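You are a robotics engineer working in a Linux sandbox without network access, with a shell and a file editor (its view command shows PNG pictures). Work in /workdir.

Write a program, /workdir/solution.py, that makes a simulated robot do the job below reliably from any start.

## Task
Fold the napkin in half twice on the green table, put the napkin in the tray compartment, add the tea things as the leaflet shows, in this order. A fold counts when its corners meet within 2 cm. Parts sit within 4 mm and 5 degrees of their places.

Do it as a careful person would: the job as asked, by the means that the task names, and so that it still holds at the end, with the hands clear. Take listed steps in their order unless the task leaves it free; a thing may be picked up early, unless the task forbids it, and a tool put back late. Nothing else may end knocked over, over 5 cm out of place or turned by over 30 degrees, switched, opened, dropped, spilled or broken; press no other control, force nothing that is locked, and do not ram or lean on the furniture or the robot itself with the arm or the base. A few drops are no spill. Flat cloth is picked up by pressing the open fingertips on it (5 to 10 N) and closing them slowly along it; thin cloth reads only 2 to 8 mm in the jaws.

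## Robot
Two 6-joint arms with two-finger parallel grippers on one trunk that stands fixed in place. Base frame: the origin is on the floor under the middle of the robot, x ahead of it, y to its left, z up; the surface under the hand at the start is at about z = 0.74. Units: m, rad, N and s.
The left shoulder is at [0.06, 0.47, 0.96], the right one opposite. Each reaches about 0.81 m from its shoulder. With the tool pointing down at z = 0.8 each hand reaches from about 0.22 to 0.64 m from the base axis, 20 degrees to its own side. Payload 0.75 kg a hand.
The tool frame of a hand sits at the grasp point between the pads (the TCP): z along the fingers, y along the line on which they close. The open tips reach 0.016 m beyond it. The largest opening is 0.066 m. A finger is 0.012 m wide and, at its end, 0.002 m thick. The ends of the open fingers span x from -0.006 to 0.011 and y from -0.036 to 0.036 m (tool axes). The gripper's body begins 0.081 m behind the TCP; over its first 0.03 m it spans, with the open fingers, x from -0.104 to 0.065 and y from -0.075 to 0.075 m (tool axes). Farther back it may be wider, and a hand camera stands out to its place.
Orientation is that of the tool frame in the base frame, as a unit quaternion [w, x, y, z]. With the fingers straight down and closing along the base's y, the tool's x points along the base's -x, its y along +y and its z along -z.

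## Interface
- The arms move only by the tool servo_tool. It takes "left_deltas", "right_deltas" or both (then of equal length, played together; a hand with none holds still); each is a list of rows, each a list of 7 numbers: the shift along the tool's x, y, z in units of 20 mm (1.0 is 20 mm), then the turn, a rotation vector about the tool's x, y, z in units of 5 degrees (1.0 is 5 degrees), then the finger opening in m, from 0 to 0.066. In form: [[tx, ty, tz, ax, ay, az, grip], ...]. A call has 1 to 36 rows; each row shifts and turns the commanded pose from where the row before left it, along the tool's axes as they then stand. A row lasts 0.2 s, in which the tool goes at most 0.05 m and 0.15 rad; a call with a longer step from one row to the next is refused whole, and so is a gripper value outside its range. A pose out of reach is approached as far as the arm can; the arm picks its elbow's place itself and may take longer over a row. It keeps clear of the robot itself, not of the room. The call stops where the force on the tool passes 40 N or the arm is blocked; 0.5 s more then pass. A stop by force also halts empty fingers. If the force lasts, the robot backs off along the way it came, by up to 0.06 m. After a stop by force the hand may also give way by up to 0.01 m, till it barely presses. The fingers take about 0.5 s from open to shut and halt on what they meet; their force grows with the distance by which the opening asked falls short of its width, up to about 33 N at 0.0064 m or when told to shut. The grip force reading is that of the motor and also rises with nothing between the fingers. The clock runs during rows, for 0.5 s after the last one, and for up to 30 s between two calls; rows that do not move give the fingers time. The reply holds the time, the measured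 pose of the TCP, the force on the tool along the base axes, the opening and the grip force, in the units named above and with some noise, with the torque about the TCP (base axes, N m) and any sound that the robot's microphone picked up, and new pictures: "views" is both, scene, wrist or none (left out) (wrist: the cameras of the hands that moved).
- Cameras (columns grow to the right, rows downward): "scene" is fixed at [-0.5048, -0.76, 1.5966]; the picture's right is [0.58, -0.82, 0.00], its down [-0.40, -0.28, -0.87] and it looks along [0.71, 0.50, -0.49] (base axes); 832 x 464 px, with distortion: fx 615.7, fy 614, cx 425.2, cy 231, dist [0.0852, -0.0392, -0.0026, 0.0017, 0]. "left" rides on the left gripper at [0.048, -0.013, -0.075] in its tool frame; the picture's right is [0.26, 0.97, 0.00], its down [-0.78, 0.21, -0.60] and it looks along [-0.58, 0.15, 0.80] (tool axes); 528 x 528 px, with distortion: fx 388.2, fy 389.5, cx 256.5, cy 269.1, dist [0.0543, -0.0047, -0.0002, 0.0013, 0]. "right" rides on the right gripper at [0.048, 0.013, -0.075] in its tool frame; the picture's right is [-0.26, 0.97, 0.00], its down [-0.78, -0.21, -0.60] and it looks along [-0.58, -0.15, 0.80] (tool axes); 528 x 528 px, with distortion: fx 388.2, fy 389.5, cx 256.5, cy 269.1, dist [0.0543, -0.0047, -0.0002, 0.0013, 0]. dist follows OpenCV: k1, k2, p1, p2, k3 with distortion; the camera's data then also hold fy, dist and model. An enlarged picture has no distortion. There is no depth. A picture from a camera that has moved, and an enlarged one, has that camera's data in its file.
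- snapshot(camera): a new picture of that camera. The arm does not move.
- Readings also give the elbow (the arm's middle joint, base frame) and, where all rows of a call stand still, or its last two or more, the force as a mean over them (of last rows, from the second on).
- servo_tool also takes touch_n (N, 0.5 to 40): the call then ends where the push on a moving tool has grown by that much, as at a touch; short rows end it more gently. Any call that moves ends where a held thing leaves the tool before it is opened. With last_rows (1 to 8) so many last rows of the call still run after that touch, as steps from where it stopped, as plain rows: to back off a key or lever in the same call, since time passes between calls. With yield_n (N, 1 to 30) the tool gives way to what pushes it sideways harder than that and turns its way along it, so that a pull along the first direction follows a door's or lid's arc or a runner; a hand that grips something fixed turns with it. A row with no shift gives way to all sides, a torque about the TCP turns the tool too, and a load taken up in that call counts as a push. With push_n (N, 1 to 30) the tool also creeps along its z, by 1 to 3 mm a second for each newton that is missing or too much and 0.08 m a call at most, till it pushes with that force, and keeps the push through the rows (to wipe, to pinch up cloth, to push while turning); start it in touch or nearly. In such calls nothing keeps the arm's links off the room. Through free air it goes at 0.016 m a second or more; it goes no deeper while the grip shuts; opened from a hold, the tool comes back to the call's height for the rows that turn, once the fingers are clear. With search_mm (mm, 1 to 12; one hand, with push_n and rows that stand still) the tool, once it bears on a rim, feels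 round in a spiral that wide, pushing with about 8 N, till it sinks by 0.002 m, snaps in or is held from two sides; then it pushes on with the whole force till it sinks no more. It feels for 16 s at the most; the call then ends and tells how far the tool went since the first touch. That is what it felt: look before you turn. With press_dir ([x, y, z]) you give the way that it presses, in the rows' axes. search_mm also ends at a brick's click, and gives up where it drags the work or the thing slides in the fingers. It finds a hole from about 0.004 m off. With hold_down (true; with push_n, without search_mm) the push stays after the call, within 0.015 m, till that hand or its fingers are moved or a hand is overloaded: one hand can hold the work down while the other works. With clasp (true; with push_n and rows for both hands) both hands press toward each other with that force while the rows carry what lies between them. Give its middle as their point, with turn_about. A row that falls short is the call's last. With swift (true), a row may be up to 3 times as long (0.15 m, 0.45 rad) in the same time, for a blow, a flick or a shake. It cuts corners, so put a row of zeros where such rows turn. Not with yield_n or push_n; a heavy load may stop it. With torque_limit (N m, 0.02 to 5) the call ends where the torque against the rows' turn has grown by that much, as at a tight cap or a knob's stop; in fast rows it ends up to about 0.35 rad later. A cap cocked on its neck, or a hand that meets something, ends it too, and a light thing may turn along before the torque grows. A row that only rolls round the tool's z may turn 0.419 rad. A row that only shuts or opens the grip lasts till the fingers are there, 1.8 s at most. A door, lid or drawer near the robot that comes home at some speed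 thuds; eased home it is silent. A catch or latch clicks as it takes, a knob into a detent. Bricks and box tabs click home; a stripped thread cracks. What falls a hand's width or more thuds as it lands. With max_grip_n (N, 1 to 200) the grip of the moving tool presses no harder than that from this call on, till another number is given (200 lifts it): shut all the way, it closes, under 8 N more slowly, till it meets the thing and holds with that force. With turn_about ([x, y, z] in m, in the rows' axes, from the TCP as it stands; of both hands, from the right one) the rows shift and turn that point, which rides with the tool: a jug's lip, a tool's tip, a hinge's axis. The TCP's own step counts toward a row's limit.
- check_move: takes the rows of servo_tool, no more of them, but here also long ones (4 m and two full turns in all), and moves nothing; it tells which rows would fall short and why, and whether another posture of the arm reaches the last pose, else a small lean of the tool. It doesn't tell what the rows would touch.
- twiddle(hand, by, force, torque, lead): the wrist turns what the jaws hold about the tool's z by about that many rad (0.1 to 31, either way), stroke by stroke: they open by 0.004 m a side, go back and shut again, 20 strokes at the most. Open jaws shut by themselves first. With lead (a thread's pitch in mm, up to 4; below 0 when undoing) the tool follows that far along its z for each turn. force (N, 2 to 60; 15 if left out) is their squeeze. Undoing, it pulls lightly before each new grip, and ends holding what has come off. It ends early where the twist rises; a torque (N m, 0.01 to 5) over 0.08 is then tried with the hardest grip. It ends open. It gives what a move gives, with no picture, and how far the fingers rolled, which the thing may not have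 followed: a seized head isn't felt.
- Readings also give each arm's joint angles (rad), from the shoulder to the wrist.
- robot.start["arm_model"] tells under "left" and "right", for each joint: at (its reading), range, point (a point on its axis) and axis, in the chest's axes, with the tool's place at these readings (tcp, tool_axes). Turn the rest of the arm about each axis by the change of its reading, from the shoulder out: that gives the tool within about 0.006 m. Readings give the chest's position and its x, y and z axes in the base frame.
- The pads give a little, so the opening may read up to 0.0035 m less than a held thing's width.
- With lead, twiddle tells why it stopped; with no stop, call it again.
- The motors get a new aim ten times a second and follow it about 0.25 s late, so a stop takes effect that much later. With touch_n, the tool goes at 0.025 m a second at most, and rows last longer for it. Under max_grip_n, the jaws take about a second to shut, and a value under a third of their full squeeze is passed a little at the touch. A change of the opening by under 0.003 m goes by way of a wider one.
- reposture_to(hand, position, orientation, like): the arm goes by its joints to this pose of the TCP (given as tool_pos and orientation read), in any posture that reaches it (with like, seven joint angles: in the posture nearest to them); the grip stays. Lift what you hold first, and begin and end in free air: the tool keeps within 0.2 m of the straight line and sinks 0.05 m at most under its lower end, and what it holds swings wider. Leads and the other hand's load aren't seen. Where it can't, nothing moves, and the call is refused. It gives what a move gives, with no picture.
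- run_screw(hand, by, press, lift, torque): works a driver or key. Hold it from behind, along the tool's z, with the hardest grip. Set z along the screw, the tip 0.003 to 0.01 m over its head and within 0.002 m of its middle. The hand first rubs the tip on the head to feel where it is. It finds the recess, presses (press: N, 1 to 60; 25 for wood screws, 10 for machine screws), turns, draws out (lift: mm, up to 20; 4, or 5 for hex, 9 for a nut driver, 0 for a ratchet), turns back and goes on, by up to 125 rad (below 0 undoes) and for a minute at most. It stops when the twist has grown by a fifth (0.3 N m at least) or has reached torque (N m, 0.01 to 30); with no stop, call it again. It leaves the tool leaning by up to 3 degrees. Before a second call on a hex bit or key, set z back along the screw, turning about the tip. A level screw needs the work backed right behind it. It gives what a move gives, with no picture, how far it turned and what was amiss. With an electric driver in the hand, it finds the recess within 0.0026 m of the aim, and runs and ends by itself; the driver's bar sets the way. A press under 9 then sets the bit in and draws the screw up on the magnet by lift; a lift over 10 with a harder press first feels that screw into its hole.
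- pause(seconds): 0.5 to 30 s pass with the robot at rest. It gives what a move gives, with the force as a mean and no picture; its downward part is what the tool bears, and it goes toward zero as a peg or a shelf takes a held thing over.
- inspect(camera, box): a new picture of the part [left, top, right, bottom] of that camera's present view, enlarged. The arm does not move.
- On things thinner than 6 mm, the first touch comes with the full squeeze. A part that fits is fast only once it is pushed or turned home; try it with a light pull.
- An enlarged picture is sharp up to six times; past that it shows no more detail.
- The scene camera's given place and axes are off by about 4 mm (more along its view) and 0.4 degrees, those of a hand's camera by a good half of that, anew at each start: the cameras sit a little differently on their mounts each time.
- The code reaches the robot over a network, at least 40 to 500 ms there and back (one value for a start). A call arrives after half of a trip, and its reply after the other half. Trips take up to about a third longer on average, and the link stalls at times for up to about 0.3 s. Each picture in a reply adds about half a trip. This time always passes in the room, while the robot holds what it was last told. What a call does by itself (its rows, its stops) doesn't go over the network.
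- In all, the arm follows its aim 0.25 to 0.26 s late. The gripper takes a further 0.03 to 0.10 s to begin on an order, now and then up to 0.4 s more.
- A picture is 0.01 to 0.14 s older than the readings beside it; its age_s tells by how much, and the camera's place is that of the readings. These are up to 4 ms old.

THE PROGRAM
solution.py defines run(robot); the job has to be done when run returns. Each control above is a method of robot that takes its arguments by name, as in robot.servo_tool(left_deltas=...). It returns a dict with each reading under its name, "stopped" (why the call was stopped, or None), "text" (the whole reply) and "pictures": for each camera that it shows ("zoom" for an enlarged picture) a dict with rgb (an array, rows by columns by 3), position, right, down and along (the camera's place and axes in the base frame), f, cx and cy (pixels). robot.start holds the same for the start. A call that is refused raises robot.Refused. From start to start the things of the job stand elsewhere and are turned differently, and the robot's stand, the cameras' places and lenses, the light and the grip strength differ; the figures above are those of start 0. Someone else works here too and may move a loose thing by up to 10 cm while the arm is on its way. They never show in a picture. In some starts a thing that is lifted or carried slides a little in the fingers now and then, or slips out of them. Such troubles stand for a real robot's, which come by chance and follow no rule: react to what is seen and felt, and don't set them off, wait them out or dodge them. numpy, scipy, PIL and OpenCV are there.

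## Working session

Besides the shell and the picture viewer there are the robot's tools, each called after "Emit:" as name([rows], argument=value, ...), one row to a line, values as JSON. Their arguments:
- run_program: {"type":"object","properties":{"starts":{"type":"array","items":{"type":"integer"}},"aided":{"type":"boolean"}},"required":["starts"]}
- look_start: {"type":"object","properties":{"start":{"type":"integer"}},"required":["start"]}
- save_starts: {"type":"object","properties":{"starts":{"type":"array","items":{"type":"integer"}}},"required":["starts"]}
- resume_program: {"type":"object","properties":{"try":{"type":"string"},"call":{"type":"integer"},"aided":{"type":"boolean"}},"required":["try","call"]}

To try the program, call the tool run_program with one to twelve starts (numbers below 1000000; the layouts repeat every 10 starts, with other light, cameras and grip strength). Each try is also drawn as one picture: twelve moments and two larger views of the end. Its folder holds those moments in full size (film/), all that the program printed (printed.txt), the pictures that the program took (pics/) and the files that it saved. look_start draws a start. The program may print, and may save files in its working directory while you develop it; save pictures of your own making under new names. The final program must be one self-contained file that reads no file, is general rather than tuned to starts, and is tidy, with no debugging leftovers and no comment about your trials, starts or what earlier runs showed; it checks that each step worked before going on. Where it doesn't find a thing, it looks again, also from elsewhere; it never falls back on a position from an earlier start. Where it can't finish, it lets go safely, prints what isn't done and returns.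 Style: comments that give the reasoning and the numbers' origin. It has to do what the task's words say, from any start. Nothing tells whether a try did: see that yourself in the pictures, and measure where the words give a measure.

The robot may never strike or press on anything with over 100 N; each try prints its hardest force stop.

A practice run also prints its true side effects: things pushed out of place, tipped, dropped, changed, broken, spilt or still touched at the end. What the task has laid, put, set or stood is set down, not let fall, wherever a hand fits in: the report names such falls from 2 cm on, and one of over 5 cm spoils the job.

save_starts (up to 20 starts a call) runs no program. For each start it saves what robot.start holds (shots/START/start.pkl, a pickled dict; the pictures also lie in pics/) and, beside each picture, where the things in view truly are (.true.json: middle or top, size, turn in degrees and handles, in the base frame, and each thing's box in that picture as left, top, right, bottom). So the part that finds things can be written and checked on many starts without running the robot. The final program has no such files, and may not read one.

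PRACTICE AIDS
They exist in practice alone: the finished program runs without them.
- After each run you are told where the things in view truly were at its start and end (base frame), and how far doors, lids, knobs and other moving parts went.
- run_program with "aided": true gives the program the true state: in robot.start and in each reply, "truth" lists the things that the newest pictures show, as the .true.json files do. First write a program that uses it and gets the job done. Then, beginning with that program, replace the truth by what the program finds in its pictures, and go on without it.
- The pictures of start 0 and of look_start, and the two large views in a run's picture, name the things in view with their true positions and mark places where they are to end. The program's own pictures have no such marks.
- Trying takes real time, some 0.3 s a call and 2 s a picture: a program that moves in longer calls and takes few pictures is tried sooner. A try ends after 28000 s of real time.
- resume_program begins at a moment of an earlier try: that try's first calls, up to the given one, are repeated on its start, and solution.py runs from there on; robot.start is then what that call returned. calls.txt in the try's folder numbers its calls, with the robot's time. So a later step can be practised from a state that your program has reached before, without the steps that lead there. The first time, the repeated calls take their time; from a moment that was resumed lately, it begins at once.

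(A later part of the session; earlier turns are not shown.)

View /tmp/a.png

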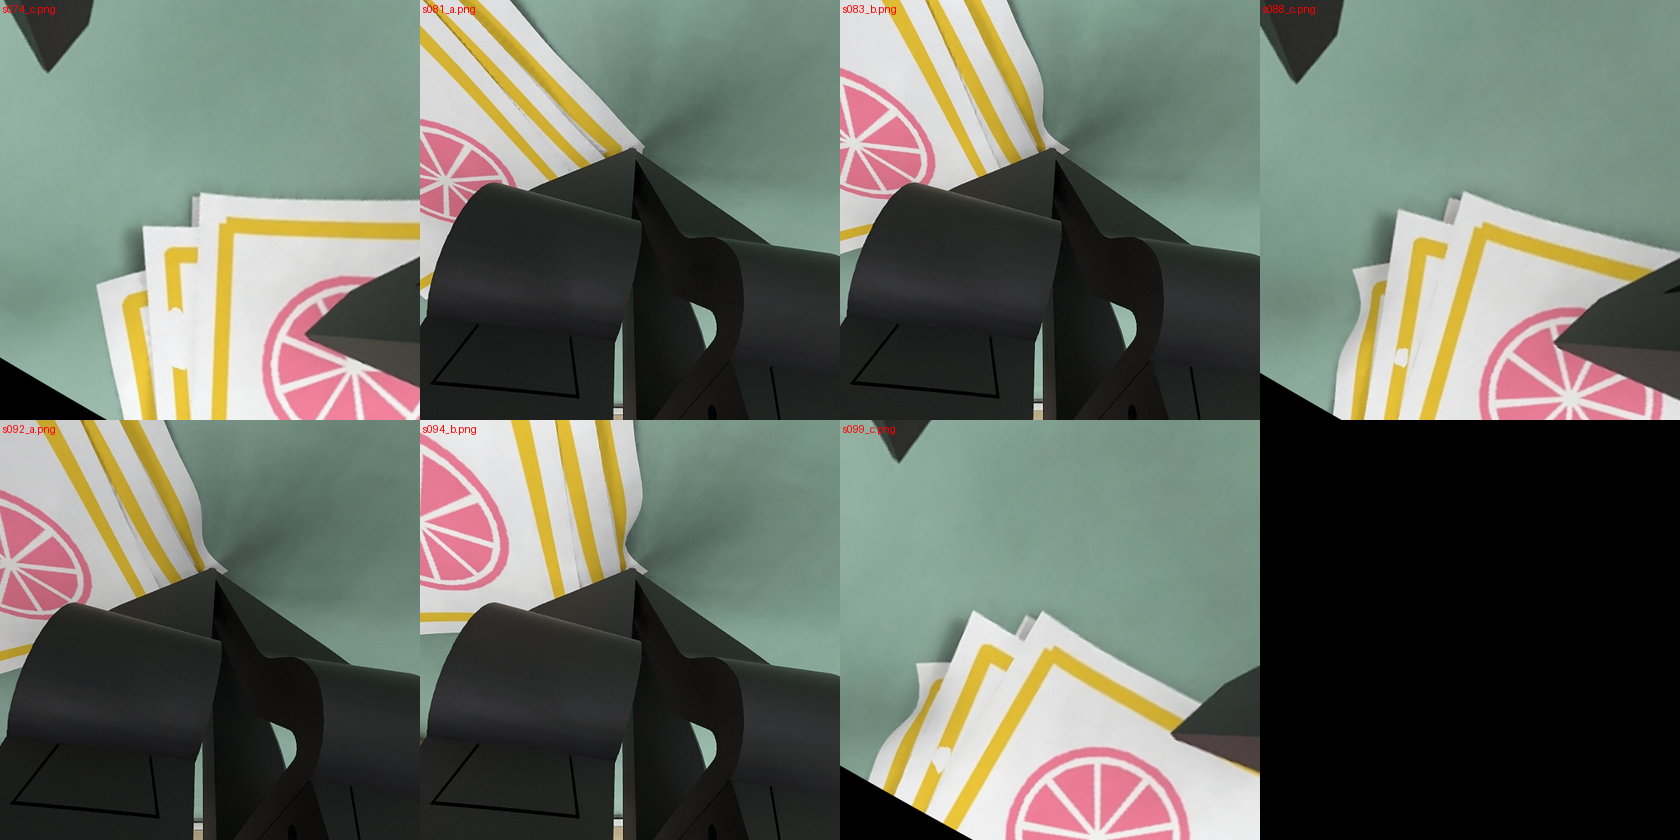

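```bash
cd /workdir/dev; wc -l src/*.py *.py *.sh | tail -60; cat src/a_geom.py src/b_arm.py
```

```text
   144 src/a_geom.py
   363 src/b_arm.py
   177 src/c_calib.py
   145 src/d_see.py
    60 src/e_tray.py
   286 src/f_napkin.py
    23 cal.py
    33 cl.py
    12 corners.py
    78 dbg.py
    18 e1.py
    18 e10b.py
    25 e11b.py
    12 e12b.py
     8 e13b.py
    12 e14b.py
     9 e15b.py
    23 e16b.py
    18 e17b.py
     3 e18b.py
     9 e19b.py
    22 e2.py
    11 e20b.py
    21 e21b.py
    20 e22b.py
    18 e23b.py
    14 e24b.py
    18 e25b.py
    18 e3.py
    10 e4.py
     6 e5.py
    29 e6.py
    34 e7.py
    27 e8.py
    21 e9b.py
    34 fit.py
    20 hooks.py
  1175 lib.py
    47 lib0.py
    14 mont.py
    29 off.py
    22 stages.py
    84 truepose.py
     2 last.sh
     5 logs.sh
     5 mk.sh
     3 var.sh
  3185 total
import cv2
import numpy as np

UP = np.array([0.0, 0.0, 1.0])
OPEN = 0.066                     # the largest opening of the jaws
TIP = np.array([0.003, 0.0, 0.016])  # midway between the fingers' ends, in tool axes
SIDE = {"left": 1.0, "right": -1.0}


class Trouble(Exception):
    """A step could not be done; the text says which and why."""


# ---------------------------------------------------------------- geometry

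def norm(v):
    return float(np.linalg.norm(v))


def unit(v):
    return v / np.maximum(np.linalg.norm(v, axis=-1, keepdims=True), 1e-12)


def turn(vector):
    """The rotation matrix of a rotation vector."""
    return cv2.Rodrigues(np.asarray(vector, float))[0]


def turn_of(matrix):
    """The rotation vector of a rotation matrix."""
    return cv2.Rodrigues(np.ascontiguousarray(matrix))[0].ravel()


def along(degrees):
    return np.array([np.cos(np.radians(degrees)), np.sin(np.radians(degrees)), 0.0])


def bearing(v):
    return float(np.degrees(np.arctan2(v[1], v[0])))


def wrap(degrees, period=360.0):
    return (degrees + period / 2) % period - period / 2


def at_height(point, z):
    return np.array([point[0], point[1], z], float)


def attitude(heading, lean=0.0):
    """Tool axes for fingers that point down, lean toward the heading and close across it.

    The hand's camera then looks toward the heading, too. Both are in degrees."""
    return turn(UP * np.radians(heading)) @ turn([0, -np.radians(lean), 0]) @ np.diag([-1.0, 1, -1])


def best_fit(misfit, x, tolerance, rounds=6, prior=None, spread=None):
    """Gauss-Newton fit in which misfits far beyond the tolerance count ever less.

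    The parameters are drawn toward prior (the first guess if left out) by their spread."""
    x = np.array(x, float)
    prior = x.copy() if prior is None else prior
    pull = np.ones(len(x)) if spread is None else np.asarray(spread, float) ** -2.0
    for _ in range(rounds):
        now = misfit(x)
        slopes = np.array([(misfit(x + step) - now) / 1e-5 for step in 1e-5 * np.eye(len(x))])
        weights = 1 / (1 + (now / max(tolerance, 1.5 * np.median(np.abs(now)))) ** 2)
        x -= np.linalg.solve(slopes * weights @ slopes.T + np.diag(pull),
                             slopes * weights @ now + pull * (x - prior))
    return x


class Grid:
    """A level raster on which pictures are laid out as if seen from straight above."""

    def __init__(self, middle, half, step):
        self.step, self.size = step, int(round(2 * half / step)) + 1
        self.origin = np.asarray(middle, float) - [half, half, 0]

    def point(self, cell):
        cell = np.asarray(cell, float)
        return self.origin + self.step * np.concatenate([cell, 0 * cell[..., :1]], -1)

    def cell(self, point):
        return (np.asarray(point)[..., :2] - self.origin[:2]) / self.step

    def points(self):
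        return self.point(np.stack(np.meshgrid(*[np.arange(self.size)] * 2), -1))

    def disc(self, diameter):
        size = int(diameter / self.step) | 1
        return cv2.getStructuringElement(cv2.MORPH_ELLIPSE, (size, size))


class View:
    """A picture, its lens, and its camera's pose both as read and as corrected."""

    def __init__(self, camera, picture):
        self.camera = camera
        self.rgb = np.asarray(picture["rgb"], np.float32)
        self.focal = np.array([picture["f"], picture.get("fy", picture["f"])], float)
        self.centre = np.array([picture["cx"], picture["cy"]], float)
        self.dist = np.array(picture.get("dist", np.zeros(5)), float)
        u, _, v = np.linalg.svd(np.array([picture[k] for k in ("right", "down", "along")], float).T)
        self.read = (np.array(picture["position"], float), u @ v)
        self.place, self.axes = self.read
        self.joints = None       # of the arm that carries the camera
        self.clear = np.ones(self.rgb.shape[:2], np.float32)  # 0 where the robot hides the view

    def balance(self, white):
        """Take out the colour cast. The 8 keeps the grain of dark pixels out of the logarithms."""
        self.rgb = self.rgb / white
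        self.logs = np.log(cv2.GaussianBlur(self.rgb, (0, 0), 0.7) + 8)
        self.hues = None

    def project(self, points, pose=None):
        place, axes = pose or (self.place, self.axes)
        c = (np.asarray(points, float) - place) @ axes
        x, y = (c[..., k] / np.maximum(c[..., 2], 1e-3) for k in (0, 1))
        k1, k2, p1, p2, k3 = self.dist
        r2 = np.minimum(x * x + y * y, 1.5)  # the lens formula only holds inside the picture
        radial = 1 + r2 * (k1 + r2 * (k2 + r2 * k3))
        xc, yc = np.clip(x, -1.3, 1.3), np.clip(y, -1.3, 1.3)
        u = x * radial + 2 * p1 * xc * yc + p2 * (r2 + 2 * xc * xc)
        v = y * radial + 2 * p2 * xc * yc + p1 * (r2 + 2 * yc * yc)
        return np.stack([u, v], -1) * self.focal + self.centre

    def sample(self, pixels, image=None):
        """The image's values at a 2-d array of pixels; 0 outside the picture."""
        pixels = np.clip(pixels, -9999, 9999).astype(np.float32)
        return cv2.remap(self.rgb if image is None else image, pixels, None, cv2.INTER_LINEAR)

    def from_above(self, grid):
        """The picture laid out on the grid, and which cells it really shows."""
        pixels = self.project(grid.points())
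        return self.sample(pixels), self.sample(pixels, self.clear) > 0.99

    def normals(self, points, tangents, pose=None):
        """Pixels of outline points, and the directions across the outline there."""
        pixels = self.project(points, pose)
        run = unit(self.project(points + 1e-4 * unit(tangents), pose) - pixels)
        return pixels, np.stack([-run[..., 1], run[..., 0]], -1)


# ---------------------------------------------------------------- one arm

# A finger's corners in tool axes, y counted from the jaw's face, and boxes round the hand's
# rail, body and two cameras. They come from the robot's description and from pictures.
FINGER = 1e-3 * np.array([[8.1, 0, 15.7], [8.1, 2.9, 15.7], [-1.6, 0, 15.7], [-1.6, 2.9, 15.7],
                          [12.1, 11.5, -4.5], [12.1, 0, -4.5], [-8.8, 0, -4.5],
                          [22, 31, -50], [22, 8, -50], [-25, 6, -50], [-25, 31, -50]])
HAND = 1e-3 * np.array([[[-25, -75, -111], [25, 75, -75]], [[-38, -38, -230], [38, 38, -81]],
                        [[25, -32, -125], [68, 32, -68]], [[-125, -45, -155], [-25, 45, -85]]])


def box_corners(low, high):
    return np.array([[x, y, z] for x in (low[0], high[0]) for y in (low[1], high[1]) for z in (low[2], high[2])])


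class Arm:
    """An arm's kinematics, the errors of its readings and the play that friction gives it."""

    JOINTS = [0, 1, 3, 4, 5, 6]  # of the seven angles that are read, the third is always 0
    # Likely sizes of the errors, after the robot's description: six joint zeros (rad), sag of
    # four joints (rad per m of lever), and the camera's shift (m) and turn (rad) on its mount.
    SPREAD = np.r_[0.02, 0.015, 0.015, 0.05, 0.04, 0.06, [0.02] * 4, [0.003] * 3, [0.005] * 3]
    # N m per rad, from how the force reading grows as the command sinks into the table.
    STIFFNESS = np.array([230.0, 230, 230, 80, 80, 80])

    def __init__(self, name, start):
        self.name = name
        model = start["arm_model"][name]
        chest = np.round(start["chest position"], 3)  # the trunk stands upright and still
        self.zero = np.array(model["at"])[self.JOINTS]
        self.limits = np.array(model["range"])[self.JOINTS]
        self.pivots = np.array(model["point"])[self.JOINTS] + chest
        self.hinges = unit(np.array(model["axis"])[self.JOINTS])
        self.tcp = np.array(model["tcp"]) + chest
        u, _, v = np.linalg.svd(np.array(model["tool_axes"]).T)
        self.tool_axes = u @ v
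        self.shoulder = self.pivots[1]
        self.errors = np.zeros(len(self.SPREAD))
        self.push = 0.0          # the force with which the tool is to press down
        self.bias = np.zeros(6)  # by how much commands have to differ from the angles wanted
        self.update(start)
        self.grip = OPEN if self.width > 0.06 else self.width
        self.restart(*self.chain(self.joints - self.droop(self.joints))[:2])

    def update(self, reply):
        self.width = float(reply[self.name + "_grip_width"])
        self.squeeze = float(reply[self.name + "_grip_force"])
        self.force = np.array(reply[self.name + "_force"], float)
        self.elbow = np.array(reply[self.name + "_elbow"], float)
        # The angles are rounded to 1 mrad, the position to 0.1 mm, so the latter refines them.
        joints = np.array(reply[self.name + "_joint angles"], float)[self.JOINTS]
        position, _, jacobian = self.chain(joints)
        self.joints = joints + np.linalg.pinv(jacobian[:3]) @ (reply[self.name + "_tool_pos"] - position)

    def chain(self, joints):
        """The tool's position, axes and Jacobian at these angles."""
        rotation, shift, hinges, pivots = np.eye(3), np.zeros(3), [], []
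        for hinge, pivot, angle in zip(self.hinges, self.pivots, joints - self.zero):
            hinges.append(rotation @ hinge)
            pivots.append(rotation @ pivot + shift)
            step = turn(hinge * angle)
            shift = shift + rotation @ (pivot - step @ pivot)
            rotation = rotation @ step
        position = rotation @ self.tcp + shift
        jacobian = np.hstack([np.cross(hinges, position - np.array(pivots)), hinges]).T
        return position, rotation @ self.tool_axes, jacobian

    def solve(self, position, axes, joints):
        """The angles, near the given ones, that put the tool at this pose."""
        for _ in range(60):
            p, r, jacobian = self.chain(joints)
            miss = np.r_[position - p, turn_of(axes @ r.T)]
            if norm(miss) < 3e-5:
                return joints
            step = np.linalg.solve(jacobian.T @ jacobian + 1e-6 * np.eye(6), jacobian.T @ miss)
            joints = joints + step * min(1.0, 0.4 / norm(step))
        raise Trouble(f"the {self.name} hand can't reach {np.round(position, 3)}")

    def misread(self, joints, errors=None):
        """By how much the true angles exceed these readings."""
        errors = self.errors if errors is None else errors
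        return errors[:6] - np.r_[0, errors[6:10], 0] * self.chain(joints)[2][2]

    def pose(self, joints=None, errors=None):
        """Where the tool truly is."""
        joints = self.joints if joints is None else joints
        return self.chain(joints + self.misread(joints, errors))[:2]

    def mount(self, view, errors=None):
        """The camera's true place and axes in the tool's frame."""
        errors = self.errors if errors is None else errors
        p, r, _ = self.chain(view.joints)
        return r.T @ (view.read[0] - p) + errors[10:13], turn(errors[13:]) @ r.T @ view.read[1]

    def camera_pose(self, view, errors=None):
        p, r = self.pose(view.joints, errors)
        place, axes = self.mount(view, errors)
        return p + r @ place, r @ axes

    def fingers(self):
        """The corners of both fingers."""
        p, r = self.pose()
        return [p + ((FINGER + [0, self.width / 2, 0]) * [1, side, 1]) @ r.T for side in (1, -1)]

    def links(self):
        """The corners of boxes round the hand's body and round the forearm."""
        p, r = self.pose()
        cube = box_corners(-0.035 * np.ones(3), 0.035 * np.ones(3))
        return [p + box_corners(*box) @ r.T for box in HAND] + [np.r_[p - 0.2 * r[:, 2] + cube, self.elbow + cube]]

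    def outward(self, point):
        """The heading from the shoulder to this point."""
        return bearing(np.asarray(point)[:2] - self.shoulder[:2])

    def reaches(self, position, axes):
        """Whether the pose is reached 0.04 rad off the joints' ends and with a bent elbow."""
        wrist = position - 0.2 * axes[:, 2]  # the wrist's centre is 0.2 m behind the TCP
        if not 0.17 < norm(wrist - self.shoulder) < 0.594:  # 0.606 m with the arm stretched
            return False
        seed = np.array([0, 0.6, 1.3, 0, 1.3, 0.0])
        seed[0] = self.hinges[0, 2] * np.radians(self.outward(wrist))
        seed[5] = self.hinges[0, 2] * np.radians(wrap(self.outward(wrist) + 90 - bearing(axes[:, 1])))
        try:
            joints = self.solve(position, axes, seed)
        except Trouble:
            return False
        joints = joints - self.misread(joints)
        inside = (joints > self.limits[:, 0] + 0.04) & (joints < self.limits[:, 1] - 0.04)
        return bool(inside.all() and joints[4] > 0.25)  # a straight wrist is singular

    def least_lean(self, points, heading, offset=TIP):
        """The smallest lean with which the tool's point at offset reaches all points, or None."""
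        for lean in range(0, 66, 3):
            axes = attitude(heading, lean)
            if all(self.reaches(p - axes @ offset, axes) for p in points):
                return lean
        return None

    def stretched(self, point, axes, offset=TIP, hinge=None):
        """The pose with the tool's point at offset on this point, tilted as far as reach demands."""
        outward = np.cross(along(self.outward(point)), UP)
        hinge = outward if hinge is None else hinge * np.sign(hinge @ outward)
        for angle in np.radians(np.arange(0, 46, 2.5)):
            tilted = turn(hinge * angle) @ axes
            if self.reaches(point - tilted @ offset, tilted):
                return point - tilted @ offset, tilted
        raise Trouble(f"the {self.name} hand can't reach {np.round(point, 3)}")

    # A joint only starts to move once its command is ahead of it by its play, and the
    # shoulder also droops under the arm's weight. Both were measured by comparing commands
    # with readings all over the workspace; both grow with the shoulder's lever.

    def droop(self, joints):
        return np.array([0, 0.05 * abs(self.chain(joints)[2][2, 1]), 0, 0, 0, 0])

    def play(self, joints):
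        """A sixth less than the measured play, so that corrections don't overshoot."""
        lever = min(abs(self.chain(joints)[2][2, 1]), 0.58)
        return np.array([0.0025, 0.004 + 0.028 * lever, 0.0062, 0.001, 0.003, 0.002])

    def restart(self, position, axes):
        """Take this as the commanded pose, with the joints anywhere in their play."""
        self.command = (position, axes)
        self.aim = self.solve(position, axes, self.joints)
        self.goal, self.ahead = self.joints, np.zeros(6)

    def settle(self):
        """At rest in free air: plan on from where the arm is, and allow for what it is off."""
        self.goal = self.joints
        self.bias = self.aim - self.goal + self.droop(self.goal) - self.ahead * self.play(self.goal)

    def command_for(self, position, axes):
        """The pose to command next, so that the tool truly gets to the given one."""
        misread = self.misread(self.goal)
        goal = self.solve(position, axes, self.goal + misread) - misread
        # The play is crossed within two encoder counts (3 mrad) of a joint's turning back.
        self.ahead = np.clip(self.ahead + (goal - self.goal) / 0.0015, -1, 1)
        self.goal = goal
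        self.aim = (goal + self.bias - self.droop(goal) + self.ahead * self.play(goal)
                    - self.push * self.chain(goal)[2][2] / self.STIFFNESS)
        return self.chain(self.aim)[:2]


def between(a, b, share):
    """The pose this share of the way from a to b."""
    return a[0] + share * (b[0] - a[0]), a[1] @ turn(share * turn_of(a[1].T @ b[1]))


def steps_between(a, b, shift, angle):
    return max(1, int(np.ceil(max(norm(b[0] - a[0]) / shift, norm(turn_of(a[1].T @ b[1])) / angle))))


# ---------------------------------------------------------------- the whole robot

class Rig:
    """Moves the hands to true poses and takes pictures with true camera poses."""

    def __init__(self, robot):
        self.robot = robot
        self.left, self.right = Arm("left", robot.start), Arm("right", robot.start)
        self.arms = {"left": self.left, "right": self.right}
        self.scene_errors = np.zeros(6)
        self.scene = View("scene", robot.start["pictures"]["scene"])
        self.table = 0.74        # roughly, as told; the calibration measures it
        self.white = {}          # what white looks like to each camera

    def take(self, reply):
        for arm in self.arms.values():
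            arm.update(reply)

    def move(self, paths, speed=0.15, grip=None, rest=0, free=True, **options):
        """Take hands through their lists of poses together; returns why it stopped, if it did.

        grip is the opening to reach by the end. free=False says that the hand ends up touching
        something: the lag is then a push, and must not be taken for an error to correct."""
        last = {arm: arm.pose(arm.goal) for arm in paths}
        plan = {arm: [arm.command] for arm in paths}
        before = {arm: (arm.goal, arm.ahead, arm.aim) for arm in paths}
        try:
            for poses in zip(*paths.values()):
                goals = dict(zip(paths, poses))
                count = max(steps_between(last[a], goals[a], 0.2 * speed, 0.12) for a in paths)
                for k in range(1, count + 1):
                    elbows = {a: a.goal[2] for a in paths}
                    ends = {a: a.command_for(*between(last[a], goals[a], k / count)) for a in paths}
                    # Crossing the play can make a step too long for one row (0.05 m, 0.15 rad).
                    # A nearly straight elbow has to turn slowly, or its friction reads as a blow.
                    parts = max(max(steps_between(plan[a][-1], ends[a], 0.049, 0.147),
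                                    1 + int(abs(a.goal[2] / elbows[a] - 1) / 0.15)) for a in paths)
                    for arm, commands in plan.items():
                        commands += [between(commands[-1], ends[arm], (j + 1) / parts) for j in range(parts)]
                last = goals
        except Trouble:
            for arm in paths:
                arm.goal, arm.ahead, arm.aim = before[arm]
            raise
        rows = {}
        for arm, commands in plan.items():
            grips = np.linspace(arm.grip, arm.grip if grip is None else grip, len(commands))
            rows[arm] = list(zip(commands, grips))[1:]
            rows[arm] += rows[arm][-1:] * rest
        stopped = self.play(rows, **options)
        if free and not stopped:
            for arm in paths:
                arm.settle()
        return stopped

    def go(self, paths, speed=0.15, **options):
        """Like move, but sees it through: friction, or cloth that settles in the jaws, can
        set off a stop, so it goes on twice more, at half the speed each time."""
        for _ in range(3):
            arm = next(iter(paths))
            way = [arm.pose()] + paths[arm]
            if not self.move(paths, speed, **options):
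                return
            here = arm.pose()[0]
            leg = int(np.argmin([norm(a[0] - here) + norm(b[0] - here) - norm(a[0] - b[0])
                                 for a, b in zip(way, way[1:])]))
            paths, speed = {a: path[leg:] for a, path in paths.items()}, speed / 2
        raise Trouble("something is in a hand's way")

    def play(self, rows, **options):
        """Send rows of (commanded pose, opening), at most 36 in a call."""
        for first in range(0, len(next(iter(rows.values()))), 36):
            deltas, ways = {}, {}
            for arm in rows:
                ways[arm] = [arm.command]
                deltas[arm.name + "_deltas"] = []
                for (position, axes), grip in rows[arm][first:first + 36]:
                    p, r = arm.command
                    row = np.r_[r.T @ (position - p) / 0.02, np.degrees(turn_of(r.T @ axes)) / 5,
                                np.clip(grip, 0, OPEN)]
                    deltas[arm.name + "_deltas"].append(row.round(6).tolist())
                    arm.command, arm.grip = (position, axes), row[6]
                    ways[arm].append(arm.command)
            reply = self.robot.servo_tool(**deltas, **options)
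            self.take(reply)
            if reply["stopped"]:
                # The command is now the reading, or lies on its way as far as the tool has got.
                for arm, way in ways.items():
                    if rows[arm][0][1] != rows[arm][-1][1]:
                        arm.grip = arm.width  # the jaws were on their way, too
                    p, r, _ = arm.chain(arm.joints)
                    near = [between(a, b, s) for a, b in zip(way, way[1:]) for s in np.linspace(0, 1, 11)]
                    if "measured one" in reply["stopped"]:
                        near = [(p, r)]
                    arm.restart(*min(near, key=lambda c: norm(c[0] - p) + 0.1 * norm(turn_of(r.T @ c[1]))))
                return reply["stopped"]
        return None

    def fingers(self, arms, opening, rows=1, rest=2, poses=None, **options):
        """Bring the jaws to this opening over so many rows; the hands stay, or go to the poses."""
        plan = {arm: [] for arm in arms}
        for arm in arms:
            start = arm.pose(arm.goal)
            for row, grip in enumerate(np.linspace(arm.grip, opening, rows + 1)[1:]):
                share = min(1.0, (row + 2) / rows)  # the soft arm needs a row's lead over the jaws
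                plan[arm].append((arm.command_for(*between(start, poses[arm], share)) if poses else arm.command, grip))
            plan[arm] += plan[arm][-1:] * rest
        return self.play(plan, **options)

    def press(self, arms, force, rest=1):
        """Where the tools are, bring their downward push to this force over three rows.

        Each joint is wound up by its own share of the load, so the tool neither tilts nor skids."""
        rows = {arm: [] for arm in arms}
        for arm in arms:
            pose = arm.pose(arm.goal)
            for arm.push in np.linspace(arm.push, force, 4)[1:]:
                rows[arm].append((arm.command_for(*pose), arm.grip))
            rows[arm] += rows[arm][-1:] * rest
        return self.play(rows)

    def trim(self, goals, within=0.001, tries=4):
        """Repeat the move to a pose in free air until the readings say that the tool is there."""
        for _ in range(tries):
            off = {arm: [goal] for arm, goal in goals.items()
                   if norm((arm.pose()[0] - goal[0]) * [1, 1, 0.5]) > within}
            if not off or self.move(off, speed=0.02, rest=1):
                return

    def park(self, *arms):
        """Raise hands (both, if none is named) out of the way, in front of their shoulders."""
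        self.go({arm: [(at_height(arm.shoulder + [0.24, 0, 0], self.table + 0.3), attitude(0))]
                 for arm in arms or self.arms.values()}, speed=0.2)

    def locate(self, view):
        """Give a view its camera's true pose."""
        if view.camera == "scene":
            view.place = view.read[0] + self.scene_errors[:3]
            view.axes = turn(self.scene_errors[3:]) @ view.read[1]
        else:
            view.place, view.axes = self.arms[view.camera].camera_pose(view)

    def look(self, camera, around=None, half=0.2):
        """A new picture; the scene camera's is enlarged to the square round a point if given."""
        if camera == "scene" and around is not None:
            box = self.scene.project(around + half * np.array([[1, 1, 0], [1, -1, 0], [-1, -1, 0], [-1, 1, 0]]))
            size = np.array(self.scene.rgb.shape[1::-1])
            low = np.clip(box.min(0), 0, size - 60)
            high = np.clip(box.max(0), low + 60, size)
            reply = self.robot.inspect(camera=camera, box=[int(v) for v in (*low, *high)])
            view = View(camera, reply["pictures"]["zoom"])
        else:
            view = View(camera, self.robot.snapshot(camera=camera)["pictures"][camera])
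        if camera in self.arms:
            view.joints = self.arms[camera].joints
        view.balance(self.white.get(camera, 1.0))
        self.locate(view)
        self.mask_robot(view)
        return view

    def mask_robot(self, view):
        """Blank what hands and arms hide in the view."""
        for arm in self.arms.values():
            solids = arm.fingers() if arm.name == view.camera else arm.fingers() + arm.links()
            for corners in solids:
                if ((corners - view.place) @ view.axes[:, 2]).min() > 0.01:
                    hull = cv2.convexHull(view.project(corners).round().astype(np.int32))
                    cv2.fillConvexPoly(view.clear, hull, 0)
                    cv2.polylines(view.clear, [hull], True, 0, 7)
```

```bash
cd /workdir/dev; cat src/f_napkin.py
```

```text
# ---------------------------------------------------------------- the napkin
#
# Pinching crumples this cloth, so corners are never pinched. Both hands pinch the line of the
# fold and lift it until the halves hang side by side, which brings their corners together.
# Then they draw it along while they lower it, so that it comes to lie from the corners on.

NAPKIN = 0.32                            # its side
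TOE = np.array([0.008, 0.0, 0.0156])     # the corner of a fingertip that a leaning hand stands on


class Cloth:
    """The smallest rectangle round the napkin, and the views that show it there."""

    def __init__(self, grid, outline, views):
        cell, size, angle = cv2.minAreaRect(outline)
        self.outline = points = grid.point(outline)
        self.views = views
        # The far corners are the ones that have to meet, and they lie flat, unlike a fold.
        left, right = (points[np.argsort(points @ along(wrap(angle, 90) + a))[-5:]].mean(0) for a in (45, -45))
        self.heading = bearing(left - right) - 90 if max(size) * grid.step > 0.25 else wrap(angle, 90)
        self.ahead, self.left = along(self.heading), along(self.heading + 90)
        self.depth, self.width = (np.ptp(points @ way) for way in (self.ahead, self.left))
        self.middle, self.far = grid.point(cell), (left + right) / 2
        self.fill = cv2.contourArea(cv2.convexHull(outline)) / (size[0] * size[1])

    def folds(self):
        """How often it has been neatly folded in half; None if it lies any other way.

        A fold's ridge takes up as much as 3 cm of a half; corners 2 cm apart add 1 cm to it."""
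        sides = np.array([self.depth, self.width])
        whole, halved = np.abs(sides - NAPKIN + 0.01) < 0.03, np.abs(sides - NAPKIN / 2 + 0.012) < 0.026
        return int(halved.sum()) if (whole | halved).all() and self.fill > 0.85 else None


def outline_cloth(views, middle):
    """The napkin as these views show it on the level of this point, or None."""
    grid = Grid(middle, 0.33, 0.001)
    pixels = [view.project(grid.points()) for view in views]

    def shown(hues, brightness):
        return np.array([view.sample(p, coloured(view, hues) * view.clear * (view.rgb[..., 1] > brightness)) > 0.5
                         for view, p in zip(views, pixels)])

    seen = shown(" ".join(HUES), -1)
    ground = cv2.morphologyEx(np.uint8(shown("table wood", 60).any(0)), cv2.MORPH_OPEN, grid.disc(0.006))
    if not ground.any():
        return None
    on_table = cv2.fillConvexPoly(0 * ground, cv2.convexHull(cv2.findNonZero(ground)), 1)
    # What stands up from the table lands elsewhere in each view, so all of them have to agree.
    white = (shown("grey", 100) | ~seen).all(0) * seen.any(0) * on_table
    # Closing bridges the 6 mm stripe that parts the hem from the rest.
    white = cv2.morphologyEx(white, cv2.MORPH_CLOSE, grid.disc(0.014))
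    printed = shown("yellow lime pink", 0).any(0)
    best, most = None, 400
    for contour in cv2.findContours(white, cv2.RETR_EXTERNAL, cv2.CHAIN_APPROX_NONE)[0]:
        # The leaflet is white, too, but has far less colour on it.
        if cv2.contourArea(contour) > 4000:
            count = printed[cv2.fillPoly(0 * white, [contour], 1) > 0].sum()
            if count > most:
                best, most = Cloth(grid, contour[:, 0], views), count
    return best


def find_cloth(rig, around):
    """Look at the napkin on the table from both sides, till it is in the middle of the views."""
    cloth = None
    for aside in ((0, 0, 0), (0.08, 0, 0), (-0.08, 0.1, 0), (0, -0.2, 0)):
        around = cloth.middle if cloth else around + aside
        rig.go({arm: [arm.stretched(around + [-0.05, 0.18 * SIDE[name], 0.24], attitude(-78 * SIDE[name]))]
                for name, arm in rig.arms.items()}, speed=0.2, grip=OPEN, rest=2)
        cloth = outline_cloth([rig.look(name) for name in rig.arms], around)
        if cloth and norm(cloth.middle - around) < 0.05:
            return cloth
    raise Trouble("the napkin was not found")


def find_table_edge(cloth):
    """How near the robot (x) the table is seen to reach in front of the napkin."""
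    xs = np.arange(cloth.middle[0] - cloth.depth / 2 - 0.012, 0.1, -0.002)
    points = np.array([[[x, cloth.middle[1] + y, cloth.middle[2]] for y in np.linspace(-0.25, 0.25, 51)] for x in xs])
    green = sum(view.sample(view.project(points), coloured(view, "table") * view.clear * (view.rgb[..., 1] > 70))
                for view in cloth.views)
    return xs[max(np.argmin(np.r_[green.sum(1) > 1.5, False]) - 1, 0)]


def print_shift(cloth, view, point):
    """By how much a hand close above sees the print round a point off where it was surveyed.

    That is the hand's own error here. None if the print doesn't match: it has been moved."""
    grid = Grid(point, 0.1, 0.001)
    images, seen = (np.array(x) for x in zip(*[v.from_above(grid) for v in cloth.views + [view]]))
    hues = np.array([cv2.GaussianBlur(np.diff(np.log(image + 8)), (0, 0), 1.5) for image in images])
    before = (hues[:-1] * seen[:-1, ..., None]).sum(0) / np.maximum(seen[:-1].sum(0), 1)[..., None]
    inner = np.s_[10:-10, 10:-10]
    usable = seen[-1] & (cv2.erode(np.uint8(seen[:-1].any(0)), grid.disc(0.02)) > 0)
    match = np.nan_to_num(cv2.matchTemplate(np.float32(before), hues[-1][inner], cv2.TM_CCOEFF_NORMED,
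                                            mask=np.uint8(usable[inner])), posinf=0, neginf=0)
    _, best, _, cell = cv2.minMaxLoc(cv2.resize(match, None, fx=5, fy=5, interpolation=cv2.INTER_LANCZOS4))
    shift = np.r_[10 - (np.array(cell) - 2) / 5, 0] * grid.step
    NOTE("match", view.camera, best, shift)
    return shift if best > 0.6 and np.abs(shift).max() < 0.009 else None


def on_toe(point, axes):
    return point - axes @ TOE, axes


def pinch(rig, holds, force, sweep=None):
    """From just above, pinch the cloth at each hand's (point, axes); returns whether all hold.

    The hands shift by sweep, if given, while their jaws close."""
    def shifted(shift):
        return {arm: on_toe(point + shift, axes) for arm, (point, axes) in holds.items()}

    rig.trim(shifted(0.008 * UP), 0.001, 3)
    rig.move({arm: [pose] for arm, pose in shifted(0).items()}, speed=0.03, free=False)
    NOTE("lag", [round((arm.pose()[0] - pose[0])[2], 4) for arm, pose in shifted(0).items()])
    opening = max(arm.grip for arm in holds)
    for _ in range(5):
        rig.press(holds, force)
        rows = max(1, round(max(arm.width for arm in holds) / (0.011 if sweep is None else 0.009)))
        # The robot may take the sliding cloth for a thing that is lost, or friction for a blow.
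        if not rig.fingers(holds, 0.0065, rows, 0, None if sweep is None else shifted(sweep)):
            break
        force *= 0.8
    # Jaws that shut while they rub on the table stall at a few newtons, and the cloth slides.
    rig.press(holds, 0)
    rig.fingers(holds, 0, rest=1)
    NOTE("pinch", [(arm.width, arm.squeeze) for arm in holds])
    if min(arm.width for arm in holds) > 0.0008:  # a doubled layer reads 1.5 mm or more
        return True
    rig.press(holds, force)
    rig.fingers(holds, opening, rows=4)  # pressing, which spreads the cloth again
    rig.press(holds, 0)
    return False


def fold(rig, cloth, holds, opening, shift, run):
    """Fold along the line through the holds. That line is laid down over the run, shifted by shift.

    Returns False, with the napkin not lifted, if it has been moved or could not be pinched."""
    def over(height):
        return {arm: [arm.stretched(point + height * UP, axes, TOE, hinge)] for arm, (point, axes) in holds.items()}

    def path(*stations):
        return {arm: [arm.stretched(point + shift + (share - 1) * run + height * UP,
                                    turn(hinge * np.radians(roll)) @ axes, TOE, hinge)
                      for share, height, roll in stations] for arm, (point, axes) in holds.items()}

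    hinge = np.cross(UP, unit(run))
    hang = (NAPKIN - opening) / 2 - 0.005  # what lay under and between the fingers is in the jaws
    # The hems have to graze the table till they trail; landing steeply, they fold under.
    # The hands roll over, so that the ridge in their jaws comes to lie as well.
    lift = path((0, hang + 0.018, 25))
    lay = path((0.1, hang + 0.006, 25), (0.46, hang - 0.014, 25), (0.68, hang - 0.04, 25),
               (0.86, 0.048, 25), (1, 0.008, 25))
    leave = path((1.06, 0.04, 25), (1.03, 0.09, 5))

    rig.go(over(0.04), grip=opening, speed=0.1, rest=2)
    for arm, (point, axes) in holds.items():
        error = print_shift(cloth, rig.look(arm.name), point)
        if error is None:
            return False
        holds[arm] = point + error, axes
    rig.go(over(0.016), speed=0.1, rest=1)
    if not pinch(rig, holds, 8):
        rig.go(over(0.06), speed=0.07)
        return False
    rig.go({arm: rise + lift[arm] for arm, rise in over(0.08).items()}, speed=0.07, rest=2)
    NOTE("up", [(arm.width, arm.squeeze) for arm in holds])
    rig.go(lay, speed=0.06, rest=1)
    NOTE("down", [(arm.width, arm.squeeze) for arm in holds])
    rig.fingers(holds, 0.02, rows=2)  # any wider, and the fingers would push the layers apart
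    rig.go(leave, speed=0.08)
    return True


def fold_first(rig, cloth):
    """Fold the far half onto the near one; returns where the napkin then is."""
    # The second fold needs both hands on one line, so the half is laid midway between the
    # shoulders, and as near them as the table's edge and the robot's platform (0.31 m) allow.
    end = np.array([max(find_table_edge(cloth) + 0.03, 0.315), 0, rig.table])
    holds = {}
    for name, arm in rig.arms.items():
        point = cloth.middle + SIDE[name] * (cloth.width / 2 - 0.045) * cloth.left
        heading = cloth.heading - 90 * SIDE[name]
        point += 0.001 * along(heading + 90)  # the crease forms about so far off the jaws' middle
        holds[arm] = point, attitude(heading, max(12, arm.least_lean([point + 0.08 * UP], heading) or 0))
    rig.go({arm: [arm.stretched(point + 0.12 * UP, axes)] for arm, (point, axes) in holds.items()})
    done = fold(rig, cloth, holds, 0.045, end - cloth.middle, -0.27 * cloth.ahead)
    return end + [0.07, 0, 0] if done else cloth.middle


def fold_second(rig, cloth):
    """Fold the left half onto the right one; returns where the napkin then is."""
    far, near = (cloth.far - inset * cloth.ahead for inset in (0.028, 0.122))
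    # With 33 degrees more lean, the near hand's camera box fits under the far hand's body.
    lean = min(rig.right.least_lean([far + 0.02 * UP], cloth.heading) or 0, 15)
    holds = {rig.right: (far, attitude(cloth.heading, lean)), rig.left: (near, attitude(cloth.heading, lean + 33))}
    beside = on_toe(near + [0, 0.22, 0.16], holds[rig.left][1])
    rig.go({rig.left: [beside]}, speed=0.2)
    rig.go({rig.right: [rig.right.stretched(far + 0.06 * UP, holds[rig.right][1], TOE, cloth.ahead)]})
    rig.go({rig.left: [on_toe(near + [-0.015, 0, 0.06], holds[rig.left][1])]})
    # Only jaws opened all the way gather up enough of the inner layer to hold it.
    end = np.array([cloth.middle[0], -0.075, rig.table])
    done = fold(rig, cloth, holds, OPEN, end - cloth.middle, -0.23 * cloth.left)
    p, axes = rig.left.pose()
    rig.go({rig.left: [(p + [-0.015, 0, 0.01], axes), beside]})
    p, axes = rig.right.pose()
    rig.go({rig.right: [(p + [0, -0.12, 0.08], axes)]})
    return end + 0.065 * cloth.left if done else cloth.middle


def fold_napkin(rig, around):
    """Fold the napkin twice; returns it as it then lies."""
    for _ in range(7):
        cloth = find_cloth(rig, around)
        NOTE("cloth", cloth.middle, cloth.heading, cloth.depth, cloth.width, cloth.fill, cloth.folds())
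        if cloth.folds() == 2:
            return cloth
        if cloth.folds() is None:
            raise Trouble("the napkin lies neither flat nor neatly folded")
        around = (fold_first, fold_second)[cloth.folds()](rig, cloth)
    raise Trouble("the napkin could not be pinched")


def draw_napkin(rig, cloth, tray):
    """Take the folded napkin by the edge of its last fold and draw it into the compartment."""
    arm = rig.right

    def held(point, roll):
        return arm.stretched(point, turn(cloth.ahead * np.radians(roll)) @ attitude(cloth.heading), TOE, cloth.ahead)

    # Held 2 cm toward the first fold, which joins the layers, the napkin trails without fanning out.
    edge = cloth.middle - cloth.width / 2 * cloth.left - 0.02 * cloth.ahead
    edge[2] = rig.table + 0.002 + TRAY_FLOOR * (tray.distance(edge) < 0)
    rig.go({arm: [held(edge + 0.01 * cloth.left + 0.06 * UP, 4)]}, grip=OPEN, rest=2)
    view = rig.look(arm.name)
    insets = np.arange(-0.02, 0.025, 0.001)
    across = edge + insets[:, None, None] * cloth.left + np.linspace(-0.008, 0.008, 9)[:, None] * cloth.ahead
    bare = view.sample(view.project(across), coloured(view, "table wood")).mean(1)
    NOTE("edge", insets[0] + 0.001 * bare.sum())
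    if not 5 < bare.sum() < 40 or print_shift(cloth, view, cloth.middle + 0.003 * UP) is None:
        return
    # One finger pins all four layers 27 mm from the edge and stays there, so they don't shear.
    # The other, rolled down onto the table, sweeps the fold up against it.
    grip, sweep = edge + (insets[0] + 0.001 * bare.sum() + 0.0085) * cloth.left, 0.016 * cloth.left
    rig.go({arm: [held(grip + 0.014 * UP, 4)]}, speed=0.1, grip=0.035, rest=1)
    if pinch(rig, {arm: (grip, held(grip, 4)[1])}, 7, sweep):
        grip = grip + sweep
        end = tray.point(COMPARTMENT, TRAY_FLOOR) + at_height(grip - cloth.middle, 0) - 0.006 * (cloth.ahead + cloth.left)
        way = end - grip
        # Kept low, most of the napkin stays lying, so that its layers don't fall open.
        rig.go({arm: [held(grip + share * way + height * UP, 30)
                      for share, height in ((0.07, 0.023), (0.3, 0.038), (0.93, 0.033), (1, 0.008))]},
               speed=0.07, rest=1)
        NOTE("down", arm.width, arm.squeeze)
        rig.fingers([arm], 0.016, rows=2)
        rig.go({arm: [held(end - 0.03 * cloth.left + height * UP, roll) for height, roll in ((0.04, 30), (0.12, 0))]},
               speed=0.1)
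    else:
        rig.go({arm: [held(grip + 0.1 * UP, 0)]}, speed=0.1)


def stow_napkin(rig, cloth):
    """Put the folded napkin in the compartment; returns the tray."""
    rig.park(rig.left)
    tray = find_tray(rig)
    for _ in range(4):
        draw_napkin(rig, cloth, tray)
        tray = find_tray(rig)
        floor = tray.point(COMPARTMENT, TRAY_FLOOR)
        seen = outline_cloth([tray.view], floor)
        if seen and tray.distance(seen.middle) < 0:
            cloth = seen
            NOTE("stowed", cloth.middle - floor, cloth.heading, cloth.depth, cloth.width, cloth.fill, cloth.folds())
            if cloth.folds() != 2:
                raise Trouble("the napkin came undone on its way into the tray")
            if np.abs(tray.place(cloth.outline) - COMPARTMENT).max() < COMPARTMENT_SIDE / 2 + 0.004:
                return tray
        else:
            cloth = find_cloth(rig, at_height(cloth.middle, rig.table))
            rig.park(rig.left)
    raise Trouble("the napkin could not be put in the compartment")
```

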